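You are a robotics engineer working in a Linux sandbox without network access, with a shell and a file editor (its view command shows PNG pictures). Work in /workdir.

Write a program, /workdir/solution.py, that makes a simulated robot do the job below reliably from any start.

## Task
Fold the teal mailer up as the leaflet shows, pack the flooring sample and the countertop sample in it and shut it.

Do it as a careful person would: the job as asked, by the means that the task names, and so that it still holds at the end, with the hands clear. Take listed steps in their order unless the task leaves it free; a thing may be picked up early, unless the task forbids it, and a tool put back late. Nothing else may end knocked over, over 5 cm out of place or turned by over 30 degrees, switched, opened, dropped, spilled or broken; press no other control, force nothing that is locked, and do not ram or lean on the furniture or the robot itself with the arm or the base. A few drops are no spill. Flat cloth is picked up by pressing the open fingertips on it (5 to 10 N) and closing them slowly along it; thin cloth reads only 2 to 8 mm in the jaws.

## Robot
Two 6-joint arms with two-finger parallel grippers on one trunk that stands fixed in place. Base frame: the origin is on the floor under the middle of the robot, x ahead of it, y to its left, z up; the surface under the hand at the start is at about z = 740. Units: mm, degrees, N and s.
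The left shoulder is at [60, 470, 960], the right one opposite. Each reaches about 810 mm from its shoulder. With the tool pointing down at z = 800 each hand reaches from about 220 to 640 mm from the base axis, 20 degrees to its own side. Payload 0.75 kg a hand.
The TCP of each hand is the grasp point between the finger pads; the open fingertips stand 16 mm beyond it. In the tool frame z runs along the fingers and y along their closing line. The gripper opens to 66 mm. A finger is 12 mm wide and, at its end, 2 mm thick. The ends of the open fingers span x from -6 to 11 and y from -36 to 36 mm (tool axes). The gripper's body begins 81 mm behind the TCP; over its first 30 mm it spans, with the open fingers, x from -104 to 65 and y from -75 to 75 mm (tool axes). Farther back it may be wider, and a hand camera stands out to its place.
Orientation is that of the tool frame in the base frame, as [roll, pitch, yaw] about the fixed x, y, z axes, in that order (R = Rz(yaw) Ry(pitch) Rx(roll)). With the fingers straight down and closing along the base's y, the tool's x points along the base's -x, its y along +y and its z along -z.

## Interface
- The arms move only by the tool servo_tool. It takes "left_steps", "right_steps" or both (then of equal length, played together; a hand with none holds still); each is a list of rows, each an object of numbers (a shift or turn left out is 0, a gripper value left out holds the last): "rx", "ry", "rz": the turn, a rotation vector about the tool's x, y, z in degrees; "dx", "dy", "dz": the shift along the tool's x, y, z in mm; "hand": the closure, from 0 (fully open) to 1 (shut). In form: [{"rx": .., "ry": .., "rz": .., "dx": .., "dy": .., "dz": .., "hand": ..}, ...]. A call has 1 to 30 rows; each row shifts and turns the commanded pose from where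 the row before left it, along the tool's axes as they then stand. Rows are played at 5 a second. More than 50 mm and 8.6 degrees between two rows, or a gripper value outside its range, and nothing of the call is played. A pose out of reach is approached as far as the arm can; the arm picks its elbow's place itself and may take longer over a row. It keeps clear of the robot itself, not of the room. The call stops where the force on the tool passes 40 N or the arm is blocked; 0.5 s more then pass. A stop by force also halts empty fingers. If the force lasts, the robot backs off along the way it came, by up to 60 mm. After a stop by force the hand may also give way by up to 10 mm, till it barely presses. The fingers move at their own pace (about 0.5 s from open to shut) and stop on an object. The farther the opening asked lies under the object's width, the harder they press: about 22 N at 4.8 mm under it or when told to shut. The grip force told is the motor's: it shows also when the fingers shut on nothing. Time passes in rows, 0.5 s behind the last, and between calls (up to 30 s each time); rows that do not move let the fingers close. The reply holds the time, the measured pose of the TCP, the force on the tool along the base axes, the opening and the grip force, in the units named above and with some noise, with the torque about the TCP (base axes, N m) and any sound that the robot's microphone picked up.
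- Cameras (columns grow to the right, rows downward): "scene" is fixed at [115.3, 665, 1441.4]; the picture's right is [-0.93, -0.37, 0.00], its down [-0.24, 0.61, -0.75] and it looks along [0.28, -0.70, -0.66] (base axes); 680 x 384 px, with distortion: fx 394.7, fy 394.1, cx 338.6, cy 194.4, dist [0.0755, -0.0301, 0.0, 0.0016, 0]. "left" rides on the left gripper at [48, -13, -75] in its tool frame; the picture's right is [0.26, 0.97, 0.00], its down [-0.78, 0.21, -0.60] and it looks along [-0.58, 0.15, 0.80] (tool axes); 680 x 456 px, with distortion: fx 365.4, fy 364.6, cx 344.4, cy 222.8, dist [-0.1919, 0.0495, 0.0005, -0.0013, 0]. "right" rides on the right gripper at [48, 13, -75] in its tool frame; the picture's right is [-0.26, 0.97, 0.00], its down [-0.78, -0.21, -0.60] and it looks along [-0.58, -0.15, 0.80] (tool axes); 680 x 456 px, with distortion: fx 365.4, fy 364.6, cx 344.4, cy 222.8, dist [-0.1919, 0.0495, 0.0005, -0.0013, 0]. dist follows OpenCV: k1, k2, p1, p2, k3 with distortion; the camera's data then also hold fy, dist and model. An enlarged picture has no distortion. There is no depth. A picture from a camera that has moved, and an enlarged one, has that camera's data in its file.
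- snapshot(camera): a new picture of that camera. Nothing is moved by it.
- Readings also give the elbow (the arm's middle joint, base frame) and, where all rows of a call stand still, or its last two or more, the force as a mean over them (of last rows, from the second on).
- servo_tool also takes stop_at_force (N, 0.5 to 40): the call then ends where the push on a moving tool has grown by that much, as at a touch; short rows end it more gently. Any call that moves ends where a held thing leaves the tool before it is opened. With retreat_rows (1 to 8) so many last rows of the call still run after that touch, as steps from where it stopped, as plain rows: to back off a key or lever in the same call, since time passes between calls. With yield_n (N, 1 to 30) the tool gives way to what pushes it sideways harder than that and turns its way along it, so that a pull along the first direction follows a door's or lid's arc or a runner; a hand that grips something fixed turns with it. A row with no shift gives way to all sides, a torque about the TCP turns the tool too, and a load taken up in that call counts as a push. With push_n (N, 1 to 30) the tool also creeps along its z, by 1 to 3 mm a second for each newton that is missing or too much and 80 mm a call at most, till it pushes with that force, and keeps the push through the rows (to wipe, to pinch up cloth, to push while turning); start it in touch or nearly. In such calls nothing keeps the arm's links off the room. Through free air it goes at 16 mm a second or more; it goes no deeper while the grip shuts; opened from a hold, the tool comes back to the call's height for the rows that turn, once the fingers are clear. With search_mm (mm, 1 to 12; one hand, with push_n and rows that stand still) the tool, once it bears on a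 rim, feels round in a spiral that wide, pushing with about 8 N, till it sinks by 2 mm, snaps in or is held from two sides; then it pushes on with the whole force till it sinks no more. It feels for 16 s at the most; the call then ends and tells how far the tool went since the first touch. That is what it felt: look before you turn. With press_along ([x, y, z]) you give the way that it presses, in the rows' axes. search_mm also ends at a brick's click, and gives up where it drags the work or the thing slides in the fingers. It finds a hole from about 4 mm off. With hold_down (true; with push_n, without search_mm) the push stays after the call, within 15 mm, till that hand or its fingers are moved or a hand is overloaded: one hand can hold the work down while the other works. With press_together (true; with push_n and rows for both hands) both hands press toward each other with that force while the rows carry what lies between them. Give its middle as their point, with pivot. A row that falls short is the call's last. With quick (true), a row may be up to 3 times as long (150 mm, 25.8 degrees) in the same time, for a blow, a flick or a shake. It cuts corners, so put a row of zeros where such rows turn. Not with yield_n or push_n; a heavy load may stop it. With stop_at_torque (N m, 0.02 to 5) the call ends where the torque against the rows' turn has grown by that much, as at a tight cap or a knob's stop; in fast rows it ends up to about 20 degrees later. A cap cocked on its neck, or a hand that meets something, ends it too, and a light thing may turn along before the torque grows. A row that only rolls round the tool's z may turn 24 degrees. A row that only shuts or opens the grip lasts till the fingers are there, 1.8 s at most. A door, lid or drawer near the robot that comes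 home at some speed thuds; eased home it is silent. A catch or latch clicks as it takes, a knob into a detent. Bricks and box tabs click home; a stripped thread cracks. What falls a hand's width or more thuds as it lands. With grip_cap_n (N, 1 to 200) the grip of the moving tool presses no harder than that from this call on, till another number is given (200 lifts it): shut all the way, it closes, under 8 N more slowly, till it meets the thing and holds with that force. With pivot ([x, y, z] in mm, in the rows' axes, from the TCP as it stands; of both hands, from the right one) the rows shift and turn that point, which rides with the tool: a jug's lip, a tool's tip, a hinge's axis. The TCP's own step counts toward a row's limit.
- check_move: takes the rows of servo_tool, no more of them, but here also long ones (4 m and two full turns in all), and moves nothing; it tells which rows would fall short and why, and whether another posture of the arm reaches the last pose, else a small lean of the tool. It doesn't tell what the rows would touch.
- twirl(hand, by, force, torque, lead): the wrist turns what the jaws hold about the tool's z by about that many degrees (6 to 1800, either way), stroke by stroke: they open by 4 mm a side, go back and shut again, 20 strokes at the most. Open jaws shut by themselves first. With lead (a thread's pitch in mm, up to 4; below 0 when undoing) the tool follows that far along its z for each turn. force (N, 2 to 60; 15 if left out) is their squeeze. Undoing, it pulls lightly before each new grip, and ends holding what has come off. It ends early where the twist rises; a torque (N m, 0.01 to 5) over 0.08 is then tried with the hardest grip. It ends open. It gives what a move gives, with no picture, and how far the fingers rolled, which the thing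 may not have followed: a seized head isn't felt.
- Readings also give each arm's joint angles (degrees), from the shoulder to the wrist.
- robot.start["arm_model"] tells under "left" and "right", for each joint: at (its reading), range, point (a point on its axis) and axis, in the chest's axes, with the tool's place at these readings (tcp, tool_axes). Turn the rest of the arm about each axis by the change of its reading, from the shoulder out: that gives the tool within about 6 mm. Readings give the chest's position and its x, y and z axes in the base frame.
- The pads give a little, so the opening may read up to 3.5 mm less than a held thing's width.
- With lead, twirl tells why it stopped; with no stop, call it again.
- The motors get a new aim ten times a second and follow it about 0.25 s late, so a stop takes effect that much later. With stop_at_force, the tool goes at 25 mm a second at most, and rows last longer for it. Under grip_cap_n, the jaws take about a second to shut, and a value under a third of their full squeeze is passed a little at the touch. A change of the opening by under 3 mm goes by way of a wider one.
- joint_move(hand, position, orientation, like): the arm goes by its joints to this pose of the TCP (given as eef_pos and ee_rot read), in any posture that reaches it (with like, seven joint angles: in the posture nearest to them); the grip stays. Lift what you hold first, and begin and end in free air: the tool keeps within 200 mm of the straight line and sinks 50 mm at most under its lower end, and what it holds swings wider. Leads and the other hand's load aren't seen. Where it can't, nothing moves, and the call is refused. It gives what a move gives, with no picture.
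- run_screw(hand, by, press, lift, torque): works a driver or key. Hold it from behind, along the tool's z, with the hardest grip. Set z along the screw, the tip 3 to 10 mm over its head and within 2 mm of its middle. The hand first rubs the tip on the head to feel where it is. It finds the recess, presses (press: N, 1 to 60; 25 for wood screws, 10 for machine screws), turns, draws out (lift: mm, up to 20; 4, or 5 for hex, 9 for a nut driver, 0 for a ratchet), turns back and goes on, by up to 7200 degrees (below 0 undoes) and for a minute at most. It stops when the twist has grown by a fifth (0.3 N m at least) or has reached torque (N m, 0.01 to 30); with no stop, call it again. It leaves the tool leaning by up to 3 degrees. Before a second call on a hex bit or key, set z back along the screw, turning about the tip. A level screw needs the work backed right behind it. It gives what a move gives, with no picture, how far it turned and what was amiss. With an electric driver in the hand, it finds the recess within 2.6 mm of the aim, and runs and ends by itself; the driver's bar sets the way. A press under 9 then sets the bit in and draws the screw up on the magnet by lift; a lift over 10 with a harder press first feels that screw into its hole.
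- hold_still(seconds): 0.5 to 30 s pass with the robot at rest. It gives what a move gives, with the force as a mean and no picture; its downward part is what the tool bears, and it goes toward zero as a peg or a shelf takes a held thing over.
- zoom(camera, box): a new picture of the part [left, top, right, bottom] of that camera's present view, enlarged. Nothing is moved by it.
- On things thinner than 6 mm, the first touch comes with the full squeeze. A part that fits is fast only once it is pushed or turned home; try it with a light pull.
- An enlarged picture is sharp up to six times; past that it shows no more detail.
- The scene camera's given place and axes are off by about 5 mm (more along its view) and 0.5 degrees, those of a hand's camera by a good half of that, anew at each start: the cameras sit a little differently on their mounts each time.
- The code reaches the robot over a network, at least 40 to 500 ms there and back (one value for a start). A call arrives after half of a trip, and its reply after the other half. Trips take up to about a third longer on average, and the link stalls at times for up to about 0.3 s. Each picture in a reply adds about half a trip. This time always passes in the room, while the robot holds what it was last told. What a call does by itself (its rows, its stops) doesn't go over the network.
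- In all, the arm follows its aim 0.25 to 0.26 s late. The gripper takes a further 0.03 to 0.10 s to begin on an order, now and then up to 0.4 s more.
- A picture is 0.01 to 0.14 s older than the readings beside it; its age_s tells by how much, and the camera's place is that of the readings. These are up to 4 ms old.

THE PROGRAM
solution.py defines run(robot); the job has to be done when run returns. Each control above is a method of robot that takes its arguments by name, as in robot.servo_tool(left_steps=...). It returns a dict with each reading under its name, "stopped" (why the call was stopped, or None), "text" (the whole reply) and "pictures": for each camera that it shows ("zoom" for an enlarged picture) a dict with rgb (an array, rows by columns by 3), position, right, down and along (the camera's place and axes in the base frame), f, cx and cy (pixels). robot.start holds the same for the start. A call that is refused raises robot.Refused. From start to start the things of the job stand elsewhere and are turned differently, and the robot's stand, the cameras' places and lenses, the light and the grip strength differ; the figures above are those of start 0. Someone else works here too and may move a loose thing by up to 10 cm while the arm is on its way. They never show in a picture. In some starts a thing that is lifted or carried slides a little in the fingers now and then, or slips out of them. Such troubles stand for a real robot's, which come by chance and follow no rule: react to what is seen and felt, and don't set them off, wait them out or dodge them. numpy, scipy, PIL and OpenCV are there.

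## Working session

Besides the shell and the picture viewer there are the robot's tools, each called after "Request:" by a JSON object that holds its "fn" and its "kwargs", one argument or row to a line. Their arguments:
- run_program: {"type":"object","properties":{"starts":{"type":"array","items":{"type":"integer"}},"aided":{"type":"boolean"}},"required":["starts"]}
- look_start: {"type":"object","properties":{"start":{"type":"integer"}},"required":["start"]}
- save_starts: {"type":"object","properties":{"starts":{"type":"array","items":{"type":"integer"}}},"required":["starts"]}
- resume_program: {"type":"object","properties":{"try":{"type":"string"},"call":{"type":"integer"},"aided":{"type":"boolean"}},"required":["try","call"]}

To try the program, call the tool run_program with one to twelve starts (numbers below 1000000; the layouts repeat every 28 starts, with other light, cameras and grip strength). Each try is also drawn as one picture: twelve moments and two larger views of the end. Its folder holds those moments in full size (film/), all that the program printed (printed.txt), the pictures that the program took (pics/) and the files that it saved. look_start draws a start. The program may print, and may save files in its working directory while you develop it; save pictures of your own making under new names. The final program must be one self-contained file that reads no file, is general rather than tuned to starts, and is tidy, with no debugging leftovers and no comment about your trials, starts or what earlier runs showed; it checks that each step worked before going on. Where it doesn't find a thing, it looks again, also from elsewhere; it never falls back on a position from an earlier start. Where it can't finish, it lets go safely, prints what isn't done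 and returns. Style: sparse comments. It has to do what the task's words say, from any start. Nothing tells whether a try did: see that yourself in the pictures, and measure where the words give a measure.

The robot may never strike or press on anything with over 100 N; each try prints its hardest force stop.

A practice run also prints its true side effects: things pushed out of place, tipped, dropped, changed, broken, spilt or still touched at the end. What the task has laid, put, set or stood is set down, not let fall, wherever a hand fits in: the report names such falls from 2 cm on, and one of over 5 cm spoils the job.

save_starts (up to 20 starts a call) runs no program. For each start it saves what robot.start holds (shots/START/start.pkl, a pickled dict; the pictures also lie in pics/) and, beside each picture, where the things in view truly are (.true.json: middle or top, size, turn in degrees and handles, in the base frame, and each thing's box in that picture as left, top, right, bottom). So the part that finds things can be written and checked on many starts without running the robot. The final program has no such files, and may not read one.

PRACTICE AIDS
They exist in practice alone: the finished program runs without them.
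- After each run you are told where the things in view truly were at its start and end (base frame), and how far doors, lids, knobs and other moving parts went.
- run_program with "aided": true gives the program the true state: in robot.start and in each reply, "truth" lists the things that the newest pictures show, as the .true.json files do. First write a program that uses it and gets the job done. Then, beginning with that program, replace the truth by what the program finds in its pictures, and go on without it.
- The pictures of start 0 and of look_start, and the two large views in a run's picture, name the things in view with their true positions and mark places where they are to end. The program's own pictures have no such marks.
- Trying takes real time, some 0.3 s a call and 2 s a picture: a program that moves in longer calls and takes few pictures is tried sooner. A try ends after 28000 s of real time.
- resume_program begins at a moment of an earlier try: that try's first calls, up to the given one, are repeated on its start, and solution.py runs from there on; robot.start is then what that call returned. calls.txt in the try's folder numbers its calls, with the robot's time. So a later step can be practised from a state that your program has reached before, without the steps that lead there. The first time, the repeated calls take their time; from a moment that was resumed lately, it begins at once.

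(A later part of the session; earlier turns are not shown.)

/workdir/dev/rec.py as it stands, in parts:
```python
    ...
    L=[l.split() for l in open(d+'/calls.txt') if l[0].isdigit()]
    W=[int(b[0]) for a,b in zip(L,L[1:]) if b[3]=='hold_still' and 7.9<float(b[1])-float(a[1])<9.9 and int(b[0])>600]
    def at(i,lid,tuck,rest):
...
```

View /workdir/dev/t.png

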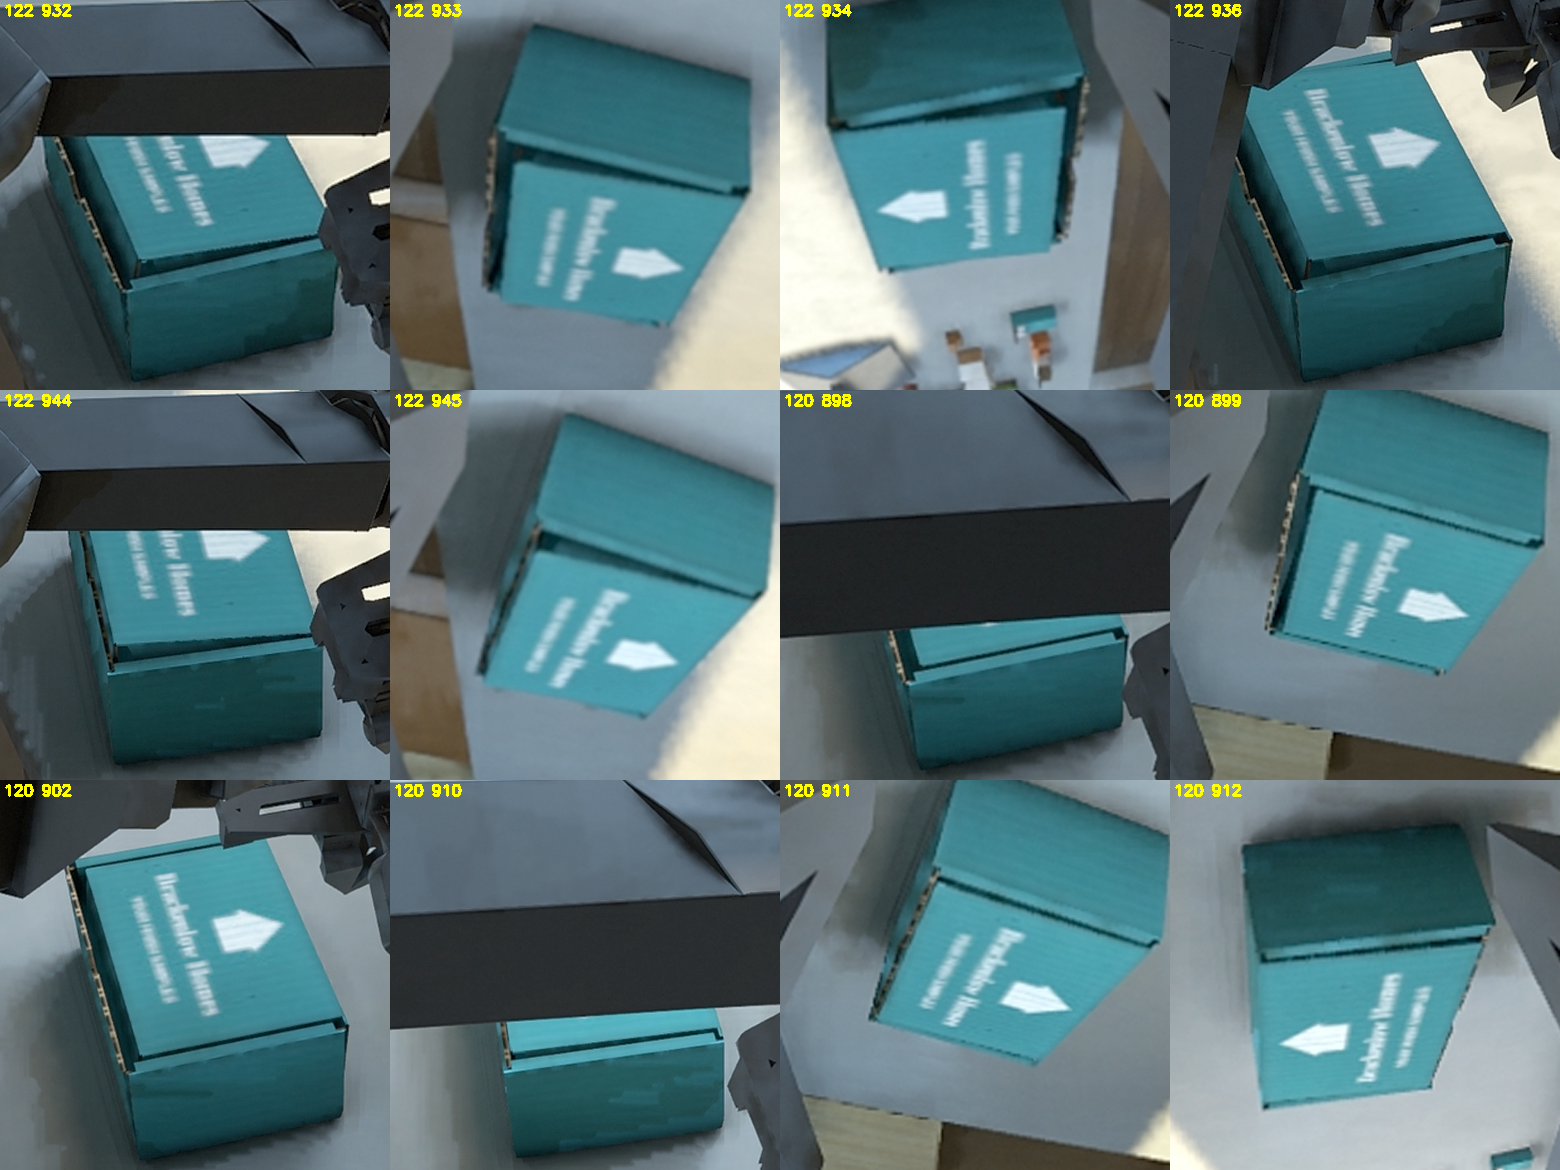

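View /workdir/runs/100_start122/film.png

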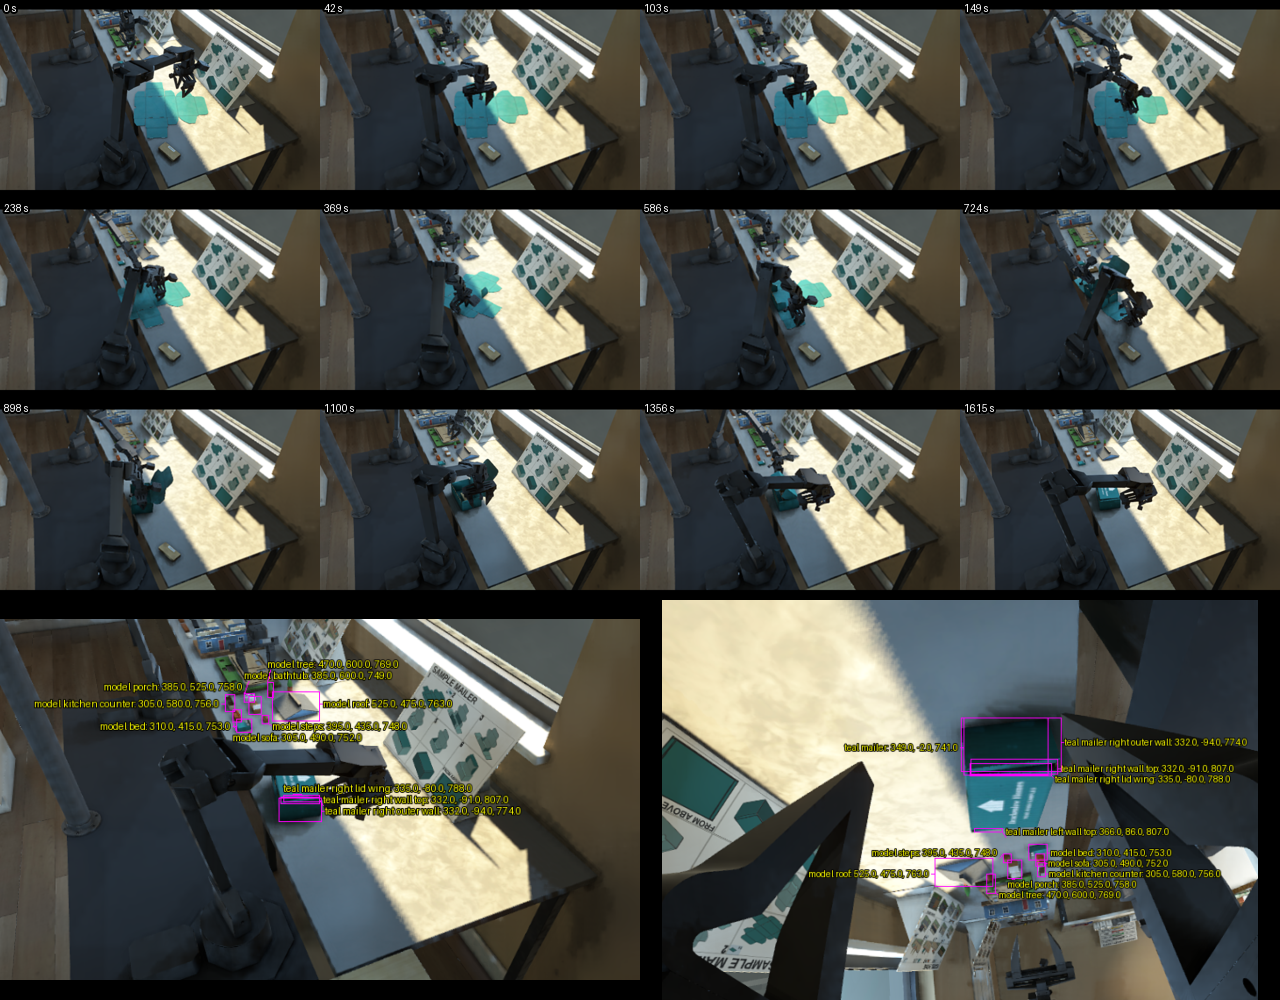

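```bash
cd /workdir; python3 dev/lg.py 099_start105 m 0 9999 | cut -c1-190 | tail -42; cat dev/over.py | head -80
```

```text
== 099_start105
744 t0 M?  -> [0 shut]
745 _trial>sync M341,8,741/-90/0 Ro=90 Rr=89 Rw=98 Lbe=90 Lo=90 Lr=90 Lw=99  
746 _trial>sync M341,8,741/-90/0 Li=90  
747 look_at_lid>stand_back R(338,13,220 e0,1,-0 F-2,8,1 g65.8) L(-334,11,221 e-2,3,1 F0,7,2 g64.3) M341,8,741/-90/0   
751 _trial>hold_rim L(-130,-5,108 e-0,-0,-2 F-4,-5,3 g0.1) M341,8,741/-90/0 f=88 b=84 l=-7 t=59 Lfe=90  
755 _trial>hold_rim L(-87,-5,74 e1,-0,-2 F-4,-5,3 g0.1) M341,8,741/-90/0   
756 _trial>hold_rim>settle L(-89,-4,77 e-1,1,1 F4,5,-5 g0.1) M341,8,741/-90/0   
757 _trial>hold_rim>settle L(-88,-4,77 e-0,1,1 F2,4,-4 g0.1) M341,8,741/-90/0   
758 _trial>hold_rim>settle L(-89,-7,75 e-1,-2,-1 F-2,-0,3 g0.1) M341,8,741/-90/0   
759 _trial>hold_rim>land L(-88,-7,73 e-0,-2,-1 F-1,1,3 g0.1) M341,8,741/-90/0   
760 _trial>hold_rim>land L(-88,-6,71 e0,-1,-1 F0,1,4 g0.1) M341,8,741/-90/0   
761 _trial>hold_rim>land L(-87,-6,71 e1,-1,1 F-2,-2,7 g0.1) M341,8,741/-90/0   
762 _trial>hold_rim>land L(-87,-6,71 e0,0,-0 F2,7,22 g0.1) M341,8,741/-90/0   
763 _trial>hold_rim>calm L(-87,-6,71 e0,0,-0 F0,1,13 g0.1) M341,8,741/-90/0   
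764 _trial>push_lid_shut R(-13,120,203 e-1,-0,9 F-8,9,2 g65.8) M341,8,741/-90/0   
765 _trial>push_lid_shut R(-11,3,149 e1,2,2 F-10,8,1 g65.7) M341,8,741/-90/0 l=46 t=63  
766 l>push_lid_shut>settle R(-11,3,148 e1,1,2 F9,-5,2 g65.8) M341,8,741/-90/0 t=64  
767 l>push_lid_shut>settle R(-13,2,147 e-1,0,-0 F9,-7,2 g65.9) M341,8,741/-90/0 t=68  
768 _trial>push_lid_shut R(-13,-6,125 e-1,-3,-4 F-1,-1,7 g53.0) M341,8,741/-90/0 l=52 t=100  
769 _trial>push_lid_shut R(-13,-8,114 e-1,-4,-2 F1,-4,9 g48.1) M341,8,741/-90/0 l=57 t=115  
770 l>push_lid_shut>settle R(-13,-5,119 e-1,-1,3 F-9,1,3 g48.0) M341,8,741/-90/0 l=54  
771 l>push_lid_shut>settle R(-13,-4,119 e-1,-0,3 F9,-11,5 g48.1) M342,8,741/-90/0   
772 _trial>push_lid_shut R(-9,-1,103 e3,5,0 F3,-4,13 g52.8) M348,8,741/-87/0 l=55  
773 _trial>push_lid_shut R(-9,0,93 e3,5,3 F4,-5,18 g61.7) M348,8,741/-87/0 l=60  
774 _trial>push_lid_shut R(-9,-3,84 e3,3,0 F4,-3,18 g64.3) M348,8,741/-87/0 l=72  
775 _trial>push_lid_shut R(-9,-7,81 e3,6,1 F-7,9,5 g65.8) M348,8,741/-87/0 b=85 l=75 t=111  
776 _trial>push_lid_shut R(-8,-12,82 e4,9,5 F-4,9,5 g65.8) M348,8,741/-87/0 b=90 l=70  
777 _trial>push_lid_shut R(-8,-32,74 e4,2,-1 F-7,8,-0 g63.3) M347,8,741/-87/0 b=91 l=83 t=95  
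778 ial>push_lid_shut>land R(-9,-33,71 e3,2,-2 F-2,2,6 g63.3) M347,8,741/-87/0 l=86 t=93  
779 ial>push_lid_shut>land R(-8,-34,66 e4,0,-5 F-1,1,6 g63.2) M347,8,741/-87/0 l=91 t=88  
780 ial>push_lid_shut>land R(-8,-35,66 e4,-0,-3 F6,-1,10 g65.8) M347,8,741/-87/0   
781 ial>push_lid_shut>land R(-8,-34,66 e0,0,0 F-1,2,17 g65.7) M347,8,741/-87/0   
782 ial>push_lid_shut>wait M347,8,741/-87/0   
783 _trial>lift R(-9,-35,139 e-1,-0,-1 F1,0,-4 g66.1) L(-87,-7,139 e0,-0,-1 F-0,-1,-5 g0.1) M347,8,741/-87/0   
784 _trial>wait M347,8,741/-87/0   
784 t1346 M347,8,741/-87/0  -> [1 end]


# ================= development overlay =================
import pickle,time,traceback,sys,zlib,base64
np.set_printoptions(precision=1,suppress=True,linewidth=200)
LOG=[]; DRY=False; RESUME=None; FIRST=0; LAST=99
class Spy:
    """counts calls, logs the truth, hides it from the program"""
    def __init__(s,robot):
        s.r=robot; s.start=robot.start; s.Refused=robot.Refused; s.n=0; s.moved=0; s.t=robot.start.get('t',0); s.T={}; s.job=None; s.see(robot.start)
    def see(s,r):
        s.t=r.get('t',s.t); s.T={t['name']:t for t in r.get('truth') or []}
    def where(s):
        f=sys._getframe(2); o=[]
        while f and f.f_code.co_name!='run': o.append((f.f_code.co_name,f.f_lineno)); f=f.f_back
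        return o[::-1]
    def __getattr__(s,name):
        def call(**k):
            try: r=getattr(s.r,name)(**k)
            except s.Refused as e: s.n+=1; LOG.append(('refused',s.n,str(e),s.where())); raise
            s.n+=1; s.see(r); j=s.job
            if not j or DRY: return r
            if name in('snapshot','zoom'):
                p=dict(next(iter(r['pictures'].values()))); p['rgb']=cv2.imencode('.jpg',p['rgb'],[1,93])[1]
                LOG.append(('pic',s.n,k['camera'],p,{h:(a.q.copy(),a.gap) for h,a in j.arms.arm.items()},j.state.copy(),{k:v.copy() for k,v in j.calibration.items()},s.T,s.where()))
            else:
                if name=='servo_tool': s.moved=s.n
                for a in j.arms.arm.values(): a.read(r)
                LOG.append(('move',s.n,s.t,name,[h for h in NAME if NAME[h]+'_steps' in k],{h:(a.point,a.goal,a.axes,a.gap,np.array(r[a.name+'_contact_force']),a.q.copy(),a.shift.copy()) for h,a in j.arms.arm.items()},j.state.copy(),s.T,s.where(),r.get('stopped'),r.get('heard'),r['text'] if r.get('stopped') or 'reach' in r['text'] else ''))
            return r
        return call
def dump(j):
    sc=dict(vars(j.scene),maps=None,clear=np.zeros(j.scene.clear.shape,bool))
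    return base64.b85encode(zlib.compress(pickle.dumps(({k:v for k,v in vars(j).items() if k not in('robot','arms','scene')},{h:dict(vars(a),command=tuple(a.command)) for h,a in j.arms.arm.items()},sc))))
def restore(spy):
    spy.n,blob=RESUME; V,A,sc=pickle.loads(zlib.decompress(base64.b85decode(blob))); j=Job.__new__(Job); vars(j).update(V); j.robot=spy; j.arms=Arms(spy); j.scene=View.__new__(View); vars(j.scene).update(sc)
    for h,a in j.arms.arm.items(): vars(a).update(A[h]); a.command=Row(*a.command); DRY or a.read(spy.start)
    return j
_fit=Sight.fit; _sample=Sight.fit_sample; _init=Failed.__init__
def fit(s,*a):
    f=_fit(s,*a); LOG.append(('fit',s.robot.n,f.state.copy(),0,f.hits,f.share,[(len(m.index),m.tried) for m in f.matches])); return f
def fit_sample(s,shape,*a,**k):
    f=_sample(s,shape,*a,**k); LOG.append(('sample',s.robot.n,shape.name,(a[1] if f is None else f).copy(),int(f is not None),0)); return f
def init(s,why): _init(s,why); LOG.append(('failed',SPY[0].n,why)); DRY and DRY.failed(why)
Sight.fit=fit; Sight.fit_sample=fit_sample; Failed.__init__=init; SPY=[]
def run(robot):
    t0=time.time(); spy=robot if isinstance(robot,Spy) else Spy(robot); SPY.append(spy); name=''
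    try:
        j=spy.job=restore(spy) if RESUME else Job(spy)
        for k,(name,step) in list(enumerate(j.steps()))[FIRST:LAST+1]:
            LOG.append(('step',spy.n,k,name,spy.moved,dump(j))); step()
            if DRY: DRY.report(name)
        LOG.append(('step',spy.n,k+1,'end',spy.moved,dump(j)))
    except Failed as e:
        print('FAILED',name,e)
        if DRY: raise
    except Exception as e:
        print('CRASH',repr(e),[(f.name,f.lineno) for f in traceback.extract_tb(e.__traceback__)][1:])
        if DRY: raise
    finally:
        print('real',round(time.time()-t0),'t',round(spy.t))
        if not DRY: pickle.dump(LOG,open('log.pkl','wb'))
```

```bash
cd /workdir && cat dev/x_force.py; ls -d runs/085*; for d in $(ls -d runs/085* | head -12 | sed 's/runs.//'); do python3 dev/lg.py $d m 0 9999 | grep -E "push_lid|square|==|swing_lid" | grep -E " (t|l)=|==" | sed -E 's/ [LR]\([^)]*\)//g; s/ M[0-9][^ ]*//; s/^[0-9]+ [^ ]*//' | tr '\n' '|' | sed -E 's/ (Rw|Lw|Ro|Lo|Ri|Li|Rr|Lr|Rfe|Lfe|Rbe|Lbe)=[-0-9]+//g; s/ +/ /g' | cut -c1-700; echo; done
```

```text
_push=Job.push_lid_shut
def push(s):
    if not hasattr(s,'forced') and int(abs(s.robot.start['left_eef_pos'][1]*10))%4==0:
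        s.forced=1; print('forced shut failure'); d=-14*s.v[:2]; s.state[:2]+=d
        try: _push(s)
        finally: s.state[:2]-=d
    else: _push(s)
Job.push_lid_shut=push
runs/085_start58
runs/085_start62
runs/085_start66
runs/085_start68
runs/085_start69
runs/085_start75
runs/085_start85
runs/085_start88
runs/085_start89
runs/085_start91
runs/085_start92
runs/085_start93
== 085_start58| l=-38 t=4 | l=-7 t=79 | l=1 t=106 | l=-9 | l=36 t=78 | l=35 t=80 | l=62 | l=58 t=82 | l=88 t=46 | l=90 t=35 | l=86 t=46 | t=45 | l=88 t=36 | t=32 | t=30 | l=89 t=22 | l=60 t=39 | b=84 l=-4 t=42 | l=-20 | l=-6 | f=86 l=16 t=88 | l=50 | l=62 t=95 | l=61 t=93 | l=58 t=94 | l=90 t=34 | t=30 | b=86 l=89 t=36 | t=32 | l=91 t=22 | l=92 t=12 | l=93 t=5 | t=3 | l=61 t=35 | l=-14 t=40 | l=-21 | l=-6 t=32 | b=84 l=2 t=96 | l=50 | l=62 t=98 | l=59 t=103 | l=57 t=106 | l=93 t=85 | l=94 | l=96 t=82 | l=98 t=80 | f=91 b=89 l=93 t=87 |

== 085_start62| l=-36 t=2 | l=-9 t=81 | l=1 t=112 | l=-10 | l=31 t=82 | t=80 | b=88 l=30 | b=89 l=58 t=88 | l=53 t=92 | l=86 t=51 | t=45 | b=90 t=50 | t=42 | t=39 | t=38 | t=36 | b=86 l=63 t=36 | b=85 l=1 t=42 | l=-22 | t=43 | l=-5 t=52 | l=-4 | l=-2 t=50 | l=13 t=93 | l=45 t=72 | l=43 | l=41 t=73 | l=53 t=111 | l=50 t=109 stopped in row 1 (right hand): the held thing left the tool; the commanded pose is now the measured one | l=52 t=109 | l=92 t=85 | l=94 t=84 | l=98 t=80 | f=91 b=89 l=92 t=87 |

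== 085_start66| l=-37 t=1 | l=-10 t=80 | l=0 t=111 | l=39 t=74 | l=38 t=77 | l=37 t=79 | l=50 t=109 | t=111 | t=110 | l=92 t=86 | l=95 t=84 | l=98 t=81 | f=91 b=89 l=93 t=86 |

== 085_start68| t=4 | l=-6 t=78 | l=2 t=107 | l=38 t=74 | l=40 t=79 | l=38 | l=52 t=104 | t=106 | l=50 stopped in row 1 (right hand): the held thing left the tool; the commanded pose is now the measured one | l=92 t=87 | l=93 t=85 | l=95 t=84 | l=98 t=81 | f=91 b=89 l=93 t=86 |

== 085_start69| t=2 | l=-4 t=77 | l=2 t=103 | t=64 | l=35 t=77 | l=60 t=79 | l=59 | t=85 | l=88 t=48 | l=90 t=39 | l=87 t=46 | t=43 | l=89 t=33 | t=30 | t=29 | l=90 t=22 | l=60 t=40 | b=85 l=-13 t=42 | l=-21 | l=-6 | t=43 | l=10 t=94 | l=47 | t=55 | l=61 t=95 | l=57 t=99 | t=102 | l=67 t=90 | f=85 b=91 l=77 t=56 | l=83 t=49 | l=85 t=38 | t=35 | t=34 | l=86 t=29 | l=56 t=41 | b=85 l=-12 | l=-19 | l=-5 t=44 | l=6 t=97 | l=48 | t=59 | l=46 t=62 | l=59 t=96 | l=58 t=100 | l=53 t=103 | l=81 t=98 | l=84 t=96 | l=90 t=87 | l=92 t=85 | l=98 t=81 | f=91 b=89 l=93 t=87 |

== 085_start75| l=-35 t=1 | l=-8 t=79 | l=1 t=108 | l=-10 | l=-10 t=66 | l=35 t=78 | t=77 | t=79 | l=59 t=84 | l=57 | l=55 t=90 | l=87 t=49 | l=89 t=36 | l=85 t=48 | t=47 | t=40 | l=86 t=37 | t=36 | t=34 | l=59 t=39 | b=85 l=-12 t=41 | l=-19 | l=-5 t=50 | l=-4 t=52 | f=84 b=84 l=3 t=96 | l=4 | l=46 t=65 | l=43 t=68 | l=53 t=108 | t=109 | l=88 t=88 | l=92 t=86 | l=93 | t=84 | l=98 t=80 | f=91 b=89 l=93 t=87 |

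== 085_start85| t=1 | l=-7 t=78 | l=0 t=106 | l=-10 | l=39 t=73 | t=76 | l=38 t=79 | l=52 t=103 | t=107 | t=108 | l=90 t=88 | l=93 t=86 | l=95 t=84 | l=98 t=81 | f=91 b=89 l=93 t=86 |

== 085_start88| l=-37 t=2 | l=-7 t=78 | l=1 t=106 | l=46 t=67 | l=45 t=69 | l=42 | l=54 t=106 | l=52 t=110 | l=79 t=108 | l=80 t=106 | b=91 l=87 t=93 | l=91 t=88 |

== 085_start89| l=-35 t=1 | l=-6 t=77 | l=1 t=108 | l=-9 | l=32 | t=62 | l=33 t=60 | l=34 t=63 stopped in row 14 (right hand): the force on the tool passed its limit at 47 N (the readings are from after the stop); the commanded pose is now the measured one | l=-1 t=46 | l=-22 t=43 | l=-3 t=51 | f=86 b=84 l=2 t=98 | l=38 t=75 | l=37 t=77 | t=82 | l=51 t=109 | l=49 | l=48 t=107 stopped in row 1 (right hand): the held thing left the tool; the commanded pose is now the measured one | l=78 t=105 | l=81 t=104 | l=90 t=88 | l=91 | l=97 t=82 | t=81 | f=91 b=89 l=93 t=87 |

== 085_start91| l=-33 | b=84 l=-36 t=1 | l=-9 t=81 | l=-0 t=112 | l=-13 t=70 | l=34 t=81 | l=36 t=77 | l=60 t=79 | t=81 | l=57 t=84 | l=87 t=51 | l=89 t=41 | l=85 t=49 | t=45 | l=87 t=37 | t=35 | t=33 | l=88 t=25 | l=59 t=39 | b=84 l=3 t=41 | l=-19 | l=-5 t=44 | l=12 t=94 | l=48 | l=47 t=59 | l=56 t=102 | l=53 t=108 | t=110 | l=88 t=89 | l=91 t=87 | l=95 t=84 | l=98 t=81 | f=91 b=89 l=93 t=86 |

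== 085_start92| t=-0 | l=-4 t=76 | l=2 t=104 |

== 085_start93| l=-36 t=3 | l=-6 t=78 | l=1 t=105 | l=45 t=66 | l=44 t=68 | l=43 t=73 | l=54 t=108 | l=52 t=105 stopped in row 1 (right hand): the held thing left the tool; the commanded pose is now the measured one | l=53 t=107 | l=91 t=88 | l=95 t=84 | l=98 t=81 | f=91 b=89 l=93 t=86 |
```

Request:
{"fn": "save_starts", "kwargs": {
  "starts": [120,122]
}}

```text
shots/120: start.pkl, pics/000_scene.true.json, pics/000_right.true.json, pics/000_left.true.json
shots/122: start.pkl, pics/000_scene.true.json, pics/000_right.true.json, pics/000_left.true.json
```

```bash
cd /workdir && sed -i 's/7.9<float(b\[1\])-float(a\[1\])<9.9 and int(b\[0\])>600/7.9<float(b[1])-float(a[1])<12.9 and int(b[0])>700/' dev/rec.py && (timeout 250 python3 dev/rec.py 100 120 & timeout 250 python3 dev/rec.py 100 122; wait); cat src/c_sight.py | sed -n 1,140p
```

```text
122 call 773 [341.9   0.5 -88.4] f89 b85 l-10 t64 -> moved [-7.6 -1.4 -6. ] f89 b91 l38 t74
120 call 733 [343.4   0.1 -92.2] f88 b84 l-8 t62 -> moved [-10.8  -0.4  -4.4] f88 b91 l45 t85
122 call 900 [347.3   0.2 -93.8] f88 b83 l-2 t67 -> moved [-2.3 -1.7  1.1] f88 b84 l102 t85
120 call 865 [338.2   2.6 -96. ] f89 b83 l1 t66 -> moved [-0.   0.  -0.2] f88 b85 l101 t85


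# ---------------------------------------------------------------- keeping track of things

SCENE = 0
AHEAD = np.array([1.0, 0, 0])
# How far off a camera's mount (mm, degrees), an arm's joints (degrees) and its tool (mm) may be.
ERRORS = {SCENE: np.array([5, 5, 9, .5, .5, .5]),
          **dict.fromkeys(NAME, np.array([3, 3, 3, .35, .35, .35, 1.5, 1.5, 1.5, 3, 3, 3, 3, 5, 2]))}
# Poses that calibrate a hand: its place, the way it leans, by how much, and the side of its camera.
# Directions are (ahead, outward, up).
TOUR = (((-50, 70, 60), (0, 1), 0, (0, 1)), ((10, 60, 160), (0, 1), 15, (-1, 0)),
        ((50, 130, 60), (0, 1), 0, (-1, 0)), ((70, 80, 90), (-1, 0), 25, (-1, 0)),
        ((60, 170, 80), (.5, 1), 45, (-1, 0)), ((70, 90, 140), (.3, 1), 60, (-1, 0)),
        ((40, 90, 140), (0, 1), 20, (-1, 0)), ((0, 30, 110), (0, 1), 28, (-.2, -1)),
        ((20, 100, 130), (0, 1), 10, (1, 1)), ((150, 80, 130), (0, 1), 25, (1, 0)))


def outward(side):
    return np.array([0.0, -side, 0])


def sided(side, ahead, out, up=0):
    return ahead * AHEAD + out * outward(side) + up * UP


def leaning(toward, degrees, camera):
    """Fingers down, the hand leaning over toward one direction, its camera on the side of another."""
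    c, s = cs(degrees)
    return frame(-c * UP - s * unit(toward), np.asarray(camera, float))


def bent(state, angles):
    state = state.copy()
    for crease, angle in angles.items():
        state[MAILER.index[crease]] = angle
    return state


def anywhere(crease, expected, low, high):
    """Guesses for the angle of a crease, the expected one first."""
    return [{crease: angle} for angle in (expected, *range(low, high + 1, 10))]


class Sight:
    """The cameras' calibration and the mailer's state as last seen."""

    def __init__(self, robot):
        self.robot, self.arms = robot, Arms(robot)
        self.calibration = {camera: np.zeros(len(spread)) for camera, spread in ERRORS.items()}
        self.state = np.r_[320, -20, TABLE, 0, 0, -90, np.zeros(len(MAILER.index))]
        self.scene = self.view(SCENE)

    def angle(self, crease):
        return self.state[MAILER.index[crease]]

    def view(self, camera):
        name = NAME.get(camera, 'scene')
        return View(self.robot.snapshot(camera=name)['pictures'][name], self.arms, camera, self.calibration[camera])

    def zoomed(self, shape, state):
        """The scene camera's view, enlarged around a thing."""
        pixels = self.scene.project(shape.edges(state, self.scene.eye)[0])[0]
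        size = np.array(self.scene.clear.shape[::-1])
        low = np.clip(pixels.min(0) - 16, 0, size - 70)
        box = [int(k) for k in (*low, *np.clip(pixels.max(0) + 16, low + 60, size - 1))]
        picture = self.robot.zoom(camera='scene', box=box)['pictures']['zoom']
        return View(picture, self.arms, SCENE, self.calibration[SCENE])

    def rest(self, *sides, out=260, ahead=320):
        """Takes hands to the sides, from where their cameras see the mailer."""
        for side in sides:
            self.arms[side].tip = TIP
        self.arms.together({side: [(sided(side, ahead, out, TABLE + 170), leaning(AHEAD, 0, outward(side)), OPENING, FREE)]
                            for side in sides}, swing=7, rest=1)

    def stand_back(self, *sides):
        """Takes hands to where their cameras see the mailer with its lid up."""
        for side in sides:
            self.arms[side].tip = TIP
        self.arms.together({side: [(sided(side, self.state[0] + 10, 335, TABLE + 220), leaning(outward(side), 24, outward(side)),
                                    OPENING, FREE)] for side in sides}, swing=7, rest=1)

    def outline(self, view):
        """The flat blank's outline in the view of a camera that is not yet calibrated."""
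        state = search(MAILER, [view], self.state, grid(48, 48, 6), range(-12, 13, 3), 8)
        loose = abs(view.side)
        return track(MAILER, [view], state, np.r_[20, 20, 8 * loose, 3 * loose, 3 * loose, 8, np.zeros(len(state) - 6)])

    def find_blank(self):
        for out, ahead in ((260, 320), (180, 420), (340, 280)):
            self.rest(LEFT, RIGHT, out=out, ahead=ahead)
            views = [self.view(camera) for camera in ERRORS]
            self.state[[0, 1, 5]] = 320, -20, -90
            self.state = search(MAILER, views, self.state, grid(156, 228, 12), range(-66, 67, 6), 12)
            if sum(fit.hits > 60 and fit.share > .7 for fit in map(self.outline, views)) > 1:
                return
        raise Failed('the mailer was not found')

    def tour(self):
        """Views of the blank from many postures of both arms, or None if it was moved meanwhile."""
        middle = np.r_[np.clip(self.state[:2], (290, -50), (340, 50)), TABLE]
        views = [self.zoomed(MAILER, self.state), self.view(LEFT), self.view(RIGHT)]
        for side in NAME:
            for place, toward, degrees, camera in TOUR:
                axes = leaning(sided(side, *toward), degrees, sided(side, *camera))
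                self.arms.go(side, (middle + sided(side, *place), axes), swing=7, rest=2)
                views.append(self.view(side))
            self.rest(side)
        views.append(self.zoomed(MAILER, self.state))
        first, last = self.outline(views[0]), self.outline(views[-1])
        return views if np.abs(first.state - last.state).max() < 5 else None

    def adjust(self, matches, scales):
        """Finds the cameras' and arms' errors, with the blank's place, that explain all the outlines seen."""
        cuts = np.cumsum([6, *map(len, ERRORS.values())])[:-1]

        def misses(x):
            place, *errors = np.split(x, cuts)
            state, errors = np.r_[place, self.state[6:]], dict(zip(ERRORS, errors))
            return np.concatenate([m.misses(MAILER, state, m.view.corrected(errors[m.view.side])) for m in matches])

        spread = np.concatenate([(30, 30, 0, 0, 0, 10), *ERRORS.values()])
        x = np.concatenate([self.state[:6], *self.calibration.values()])
        prior = x * (np.arange(len(x)) < 6)
        for scale in scales:
            x = solve(misses, x, prior, spread, scale, 1)
        self.state[:6], *errors = np.split(x, cuts)
        self.calibration = dict(zip(ERRORS, errors))
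        return np.median(np.abs(misses(x)))

    def calibrate(self):
        for _ in range(3):
            self.find_blank()
            views = self.tour()
            if views is None:
                continue
            self.adjust([fit.matches[0] for fit in map(self.outline, views) if fit.share > .7], (30, 10, 3, 1.5))
            for view in (*views, self.scene):
                view.pose = view.corrected(self.calibration[view.side])
```

```bash
cd /workdir && diff <(sed -n '/def push_lid_shut/,/def square_up/p' dev/src_093/d_job.py) <(sed -n '/def push_lid_shut/,/def square_up/p' src/d_job.py); sed -n '/^class View/,/^def /p' src/b_vision.py; sed -n '/def grasp/,/def find_leaning/p' src/d_job.py; grep -n "SAMPLES\s*=" -A3 src/*.py; sed -n '/^class Shape/,/^class View/p' src/b_vision.py | head -70
```

```text
6c6
<         def at(ahead, z, gap=OPENING, down=0, lean=22):
---
>         def at(ahead, z, gap=OPENING, down=0, back=0, lean=22):
8c8
<             return self.at(-12, hinge - ahead + gap / 2, z), self.across(LEFT, -lean), gap, -down * UP
---
>             return self.at(-12, hinge - ahead + gap / 2, z), self.across(LEFT, -lean), gap, back * self.v - down * UP
16c16
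<         self.arms.go(RIGHT, at(94, 129, 52, 2), at(91.5, 116, 46, 3), step=2.5)
---
>         self.arms.go(RIGHT, at(94, 129, 52, 2, 4), at(91.5, 116, 46, 3, 5), step=2.5)
19c19
<         self.arms.go(RIGHT, at(97, 103, 51.5, 6), at(101, 90.5, 61.5, 9), at(104.5, 84, down=10), at(110, 80, down=9), step=1.2)
---
>         self.arms.go(RIGHT, at(96, 103, 50.5, 5, 6), at(99, 90.5, 59.5, 7, 6), at(103, 84, 64.5, 9, 4), at(110, 80, down=9), step=1.2)
class View:
    """A picture with its camera's pose, its colour maps and a mask of what the robot leaves clear."""

    def __init__(self, picture, arms, side, calibration):
        self.side = side
        u, _, vt = np.linalg.svd(np.c_[picture['right'], picture['down'], picture['along']])
        self.read_pose = placed(u @ vt, picture['position'])
        self.q = arms[side].q.copy() if side else None
        self.focal = np.array([picture['f'], picture.get('fy', picture['f'])])
        self.centre = np.array([picture['cx'], picture['cy']])
        self.dist = picture.get('dist', np.zeros(5))
        self.pose = self.corrected(calibration)
        red, green, blue = cv2.GaussianBlur(picture['rgb'].astype(np.float32), (0, 0), .8).transpose(2, 0, 1)
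        self.maps = {'teal': np.clip((np.log((green + 6) / (red + 6)) - .22) / .36, 0, 1),
                     'warm': 8 * np.log((np.maximum(red, green) + 80) / (blue + 80))}
        self.clear = np.ones(red.shape, np.float32)
        spheres = np.r_[arms[LEFT].spheres(), arms[RIGHT].spheres()]
        pixels, scale = self.project(spheres[:, :3])
        for pixel, radius, k in zip(pixels, spheres[:, 3], scale):
            if 0 < k < self.focal[0] / (radius + 20):
                cv2.circle(self.clear, tuple(np.round(pixel).astype(int)), int(1.1 * k * radius + 2), 0, -1)

    def corrected(self, calibration):
        """The camera's true pose, given the errors of its mount and then those of its arm's joints."""
        mount = placed(turn(calibration[3:6]), calibration[:3])
        if not self.side:
            return self.read_pose @ mount
        read, true = (placed(*forward(self.side, q)[::-1]) for q in (self.q, self.q + calibration[6:12]))
        true[:3, 3] += base_shift(self.side, calibration[6:12], calibration[12:])
        return true @ np.linalg.inv(read) @ self.read_pose @ mount

    @property
    def eye(self):
        return self.pose[:3, 3]

    def project(self, points, pose=None):
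        """The pixels of points, and the pixels per mm there (0 for points far outside the view)."""
        pose = self.pose if pose is None else pose
        local = (points - pose[:3, 3]) @ pose[:3, :3]
        depth = np.maximum(local[..., 2], 1)
        x, y = np.clip(local[..., 0] / depth, -1.7, 1.7), np.clip(local[..., 1] / depth, -1.7, 1.7)
        k1, k2, p1, p2, _ = self.dist
        r2 = x * x + y * y
        gain = 1 + k1 * r2 + k2 * r2 * r2
        x, y = x * gain + 2 * p1 * x * y + p2 * (r2 + 2 * x * x), y * gain + p1 * (r2 + 2 * y * y) + 2 * p2 * x * y
        return np.stack([x, y], -1) * self.focal + self.centre, self.focal[0] / depth * (r2 < 2.8) * (depth > 1)

    @staticmethod
    def sample(image, pixels):
        pixels = pixels.astype(np.float32)
        return cv2.remap(image, pixels[..., 0], pixels[..., 1], cv2.INTER_LINEAR)

    def contrast(self, colour, inside, outside):
        """How much more of the colour there is at the inner points than at the outer ones, where both are clear."""
        pixels = self.project(inside)[0], self.project(outside)[0]
        clear = (self.sample(self.clear, pixels[0]) * self.sample(self.clear, pixels[1])) > .99
        rise = (PLATE_TOP - outside[..., 2]) / (self.eye[2] - outside[..., 2])
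        clear &= (rise < 0) | (outside[..., 0] + rise * (self.eye[0] - outside[..., 0]) > PLATE_EDGE)
        return (self.sample(self.maps[colour], pixels[0]) - self.sample(self.maps[colour], pixels[1])) * clear, clear

    def overlap(self, shape, state):
        """The area of the shape's picture that has its colour, less the area that has not, in square mm."""
        pixels, scale = self.project(shape.edges(state, self.eye)[0])
        mask = np.zeros(self.clear.shape, np.uint8)
        for face in range(len(shape.outlines)):
            cv2.fillPoly(mask, [np.round(8 * pixels[shape.face == face]).astype(np.int32)], 1, shift=3)
        return (mask * self.clear * (2 * self.maps[shape.colour] - 1)).sum() / max(scale.mean(), .3) ** 2

    def match(self, shape, state, radius):
        """Looks across the outline for the colour's edge, up to radius away."""
        index, points, outward = shape.silhouette(state, self.eye)
        if not len(index):
            return Match(self, index, np.zeros((0, 2)), np.zeros((0, 2)), 0)
        offsets = np.linspace(-radius, radius, 33)
        width = np.maximum(radius / 6, shape.blur / np.maximum(self.project(points)[1], .1))[:, None, None]
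        line = points[:, None] + outward[:, None] * offsets[:, None]
        contrast, clear = self.contrast(shape.colour, line - outward[:, None] * width, line + outward[:, None] * width)
        best = (contrast * (1 - .4 * (offsets / radius) ** 2)).argmax(1)
        rows = np.arange(len(index))
        seen = clear[:, 8:25].all(1)
        found = seen & (contrast[rows, best] > shape.edge) & (best % 32 > 0)
        points, outward = line[rows, best][found], outward[found]
        pixels = self.project(points)[0]
        along = self.project(points + shape.edges(state, self.eye)[1][index[found]])[0] - pixels
        normals = along[:, ::-1] * [1, -1]
        normals /= ((self.project(points + outward)[0] - pixels) * normals).sum(1)[:, None]
        return Match(self, index[found], pixels, normals, seen.sum())


class Match(namedtuple('Match', 'view index pixels normals tried')):
    """Edge points of a shape found in a view."""

    def misses(self, shape, state, pose=None):
        points = shape.edges(state, self.view.eye)[0][self.index]
        return ((self.view.project(points, pose)[0] - self.pixels) * self.normals).sum(1)


def solve(misses, start, prior, spread, scale, rounds=2):
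    def grasp(self, shape, state):
        """Takes a sample from the table across its width; gives the hand."""
        side = RIGHT if state[1] < 0 else LEFT
        arm = self.arms[side]
        arm.tip = TIP
        spot = lambda: np.r_[state[:2], TABLE + 8]
        ways = [frame(-UP, np.array([*cs(state[5] + half), 0])) for half in (0, 180)]
        axes = min(ways, key=lambda a: abs(arm.joints(spot(), a, np.array([40, 30, 70, 0, 60, 0.0]))[5] - 20))
        if state[0] < NEAR:
            length, width = axes[:, 0], axes[:, 1]
            axes = turn(np.cross(UP, 30 * length[0] * length + 10 * width[0] * width)) @ axes
        self.arms.go(side, (spot() - 100 * axes[:, 2] + 40 * axes[:, 0], axes, OPENING, FREE), swing=7, rest=2)
        seen = self.fit_sample(shape, self.view(side), state, .5)
        if seen is not None:
            axes, state = rot(UP, seen[5] - state[5]) @ axes, seen
            self.arms.go(side, (spot() + 60 * UP, axes), (spot() + 25 * UP,))
            self.arms.settle(side, 2)
            seen = self.fit_sample(shape, self.view(side), state, .15)
        if seen is None or np.linalg.norm(seen[:2] - state[:2]) > 6:
            raise Failed(f'the {shape.name} was moved')
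        self.close_on(side, shape, spot())
        return side

    def close_on(self, side, shape, point):
        self.arms.go(side, (point,), step=8)
        if self.arms[side].point[2] > point[2] + 5:
            raise Failed(f'a finger came down on the {shape.name}')
        self.arms.grip(side)
        self.holds(side, shape)

    def holds(self, side, shape):
        if abs(self.arms[side].gap + 1 - shape.width) > 4:
            raise Failed(f'the {shape.name} is not in the fingers')

    def set_down(self, side, shape, spot):
        """Lowers the held sample till it rests, with its underside at about that spot, and lets go."""
        self.arms.settle(side, 2)
        self.holds(side, shape)
        self.arms.go(side, (spot + 14 * UP,), step=8)
        self.arms.land([side], 2)
        self.holds(side, shape)
        self.arms.release(side, shape.width + 7, 100)

    def park(self, side, shape):
        """Lays the held sample lengthwise beside the working area."""
        arm, blank_edges = self.arms[side], MAILER.edges(self.state, UP)[0]
        spots = [sided(side, x, WORK_WIDTH + shape.width / 2 + 5, TABLE) for x in range(300, 500, 10)]
        crowded = lambda p: (np.abs(blank_edges - p)[:, :2] < (shape.length / 2 + 10, shape.width / 2 + 15)).all(1).any()
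        spot = min(spots, key=lambda p: abs(p[0] - arm.goal[0]) + 1000 * crowded(p))
        heading = np.degrees(np.arctan2(arm.axes[1, 0], arm.axes[0, 0]))
        self.arms.go(side, (arm.goal + 20 * UP,), (spot + 28 * UP, rot(UP, -wrap(heading, 180)) @ arm.axes), step=15)
        self.set_down(side, shape, spot)
        self.samples[shape.name] = np.r_[spot, 0, 0, 0]

    def lay_in(self, side, shape, height):
        self.arms.go(side, (self.arms[side].goal + 25 * UP,), step=15)
        self.arms.go(side, (self.at(side * 200, -10, 33), self.across(side, 0)), step=25)
        self.holds(side, shape)
        self.look()
        self.arms.go(side, (self.at(side * 180, 0, 95), self.across(side, 0)), (self.at(0, 3, 95),), step=20)
        self.set_down(side, shape, self.at(0, 3, height))

    def find_leaning(self, side, shape, height):
src/b_vision.py:133:SAMPLES = {RIGHT: Block('flooring sample', 100, 48, 16), LEFT: Block('countertop sample', 85, 52, 17)}
src/b_vision.py-134-
src/b_vision.py-135-
src/b_vision.py-136-# ---------------------------------------------------------------- pictures
class Shape:
    """Flat faces with points along their edges. A state begins with x, y, z, two tilts and the yaw."""

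    def __init__(self, outlines, half_thickness):
        self.outlines = [np.c_[outline, np.zeros(len(outline)), np.ones(len(outline))] for outline in outlines]
        self.half = half_thickness
        points = []
        for face, outline in enumerate(self.outlines):
            for a, b in zip(outline, np.roll(outline, -1, 0)):
                count = int(np.linalg.norm(b - a) / 6)
                points += [(face, a + (b - a) * (k + .5) / count, [*unit(b - a)]) for k in range(count)]
        self.face, self.points, self.tangents = map(np.array, zip(*points))

    @staticmethod
    def base(state):
        return placed(turn((0, 0, state[5])) @ turn((*state[3:5], 0)), state[:3])

    def edges(self, state, eye):
        """The edge points on the side that faces the eye, their tangents and the faces' normals toward the eye."""
        frames = self.frames(state)[self.face, :3]
        points = np.einsum('nij,nj->ni', frames, self.points)
        facing = np.sign(((eye - points) * frames[..., 2]).sum(1))[:, None]
        tangents = np.einsum('nij,nj->ni', frames, self.tangents) * facing
        return points + frames[..., 2] * facing * self.half, tangents

    def covers(self, state, eye, points):
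        """Whether the rays from the eye through the points meet the shape."""
        covered = np.zeros(points.shape[:-1], bool)
        for face, outline in zip(self.frames(state), self.outlines):
            origin, rays = (eye - face[:3, 3]) @ face[:3, :3], (points - eye) @ face[:3, :3]
            reach = (np.sign(origin[2]) * self.half - origin[2]) / (rays[..., 2] + 1e-9)
            sides = np.roll(outline, -1, 0) - outline
            inward = np.c_[-sides[:, 1], sides[:, 0]]
            spots = origin[:2] + rays[..., :2] * reach[..., None]
            covered |= (reach > 0) & (spots @ inward.T >= (outline[:, :2] * inward).sum(1)).all(-1)
        return covered

    def silhouette(self, state, eye):
        """The edge points on the outline as seen from the eye: their numbers, places and outward directions."""
        points, tangents = self.edges(state, eye)
        outward = np.cross(tangents, eye - points)
        outward /= np.linalg.norm(outward, axis=1)[:, None]
        covered = self.covers(state, eye, points[:, None] + outward[:, None] * np.array([2, 3.5, 6, -3])[:, None])
        index = np.nonzero(~covered[:, :3].any(1) & covered[:, 3])[0]
        return index, points[index], outward[index]


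class Mailer(Shape):
    """The state goes on with the angle of each crease."""
    colour, blur, edge = 'teal', 1.6, .35

    def __init__(self):
        self.panels = blank()
        self.index = {name: 5 + k for k, name in enumerate(self.panels) if k}
        super().__init__([panel[3] for panel in self.panels.values()], 1.5)

    def frames(self, state):
        frames = {'floor': self.base(state) @ placed(np.eye(3), 1.5 * UP)}
        for name, (parent, crease, out, _) in list(self.panels.items())[1:]:
            fold = turn(np.array([out[1], -out[0], 0]) * state[self.index[name]])
            crease = np.array([*crease, 0])
            frames[name] = frames[parent] @ placed(fold, crease - fold @ crease)
        return np.array(list(frames.values()))


class Block(Shape):
    """A sample, known by the ends of its top face; its label may cover the edge between them."""
    colour, blur, edge = 'warm', 3, .18

    def __init__(self, name, length, width, height):
```

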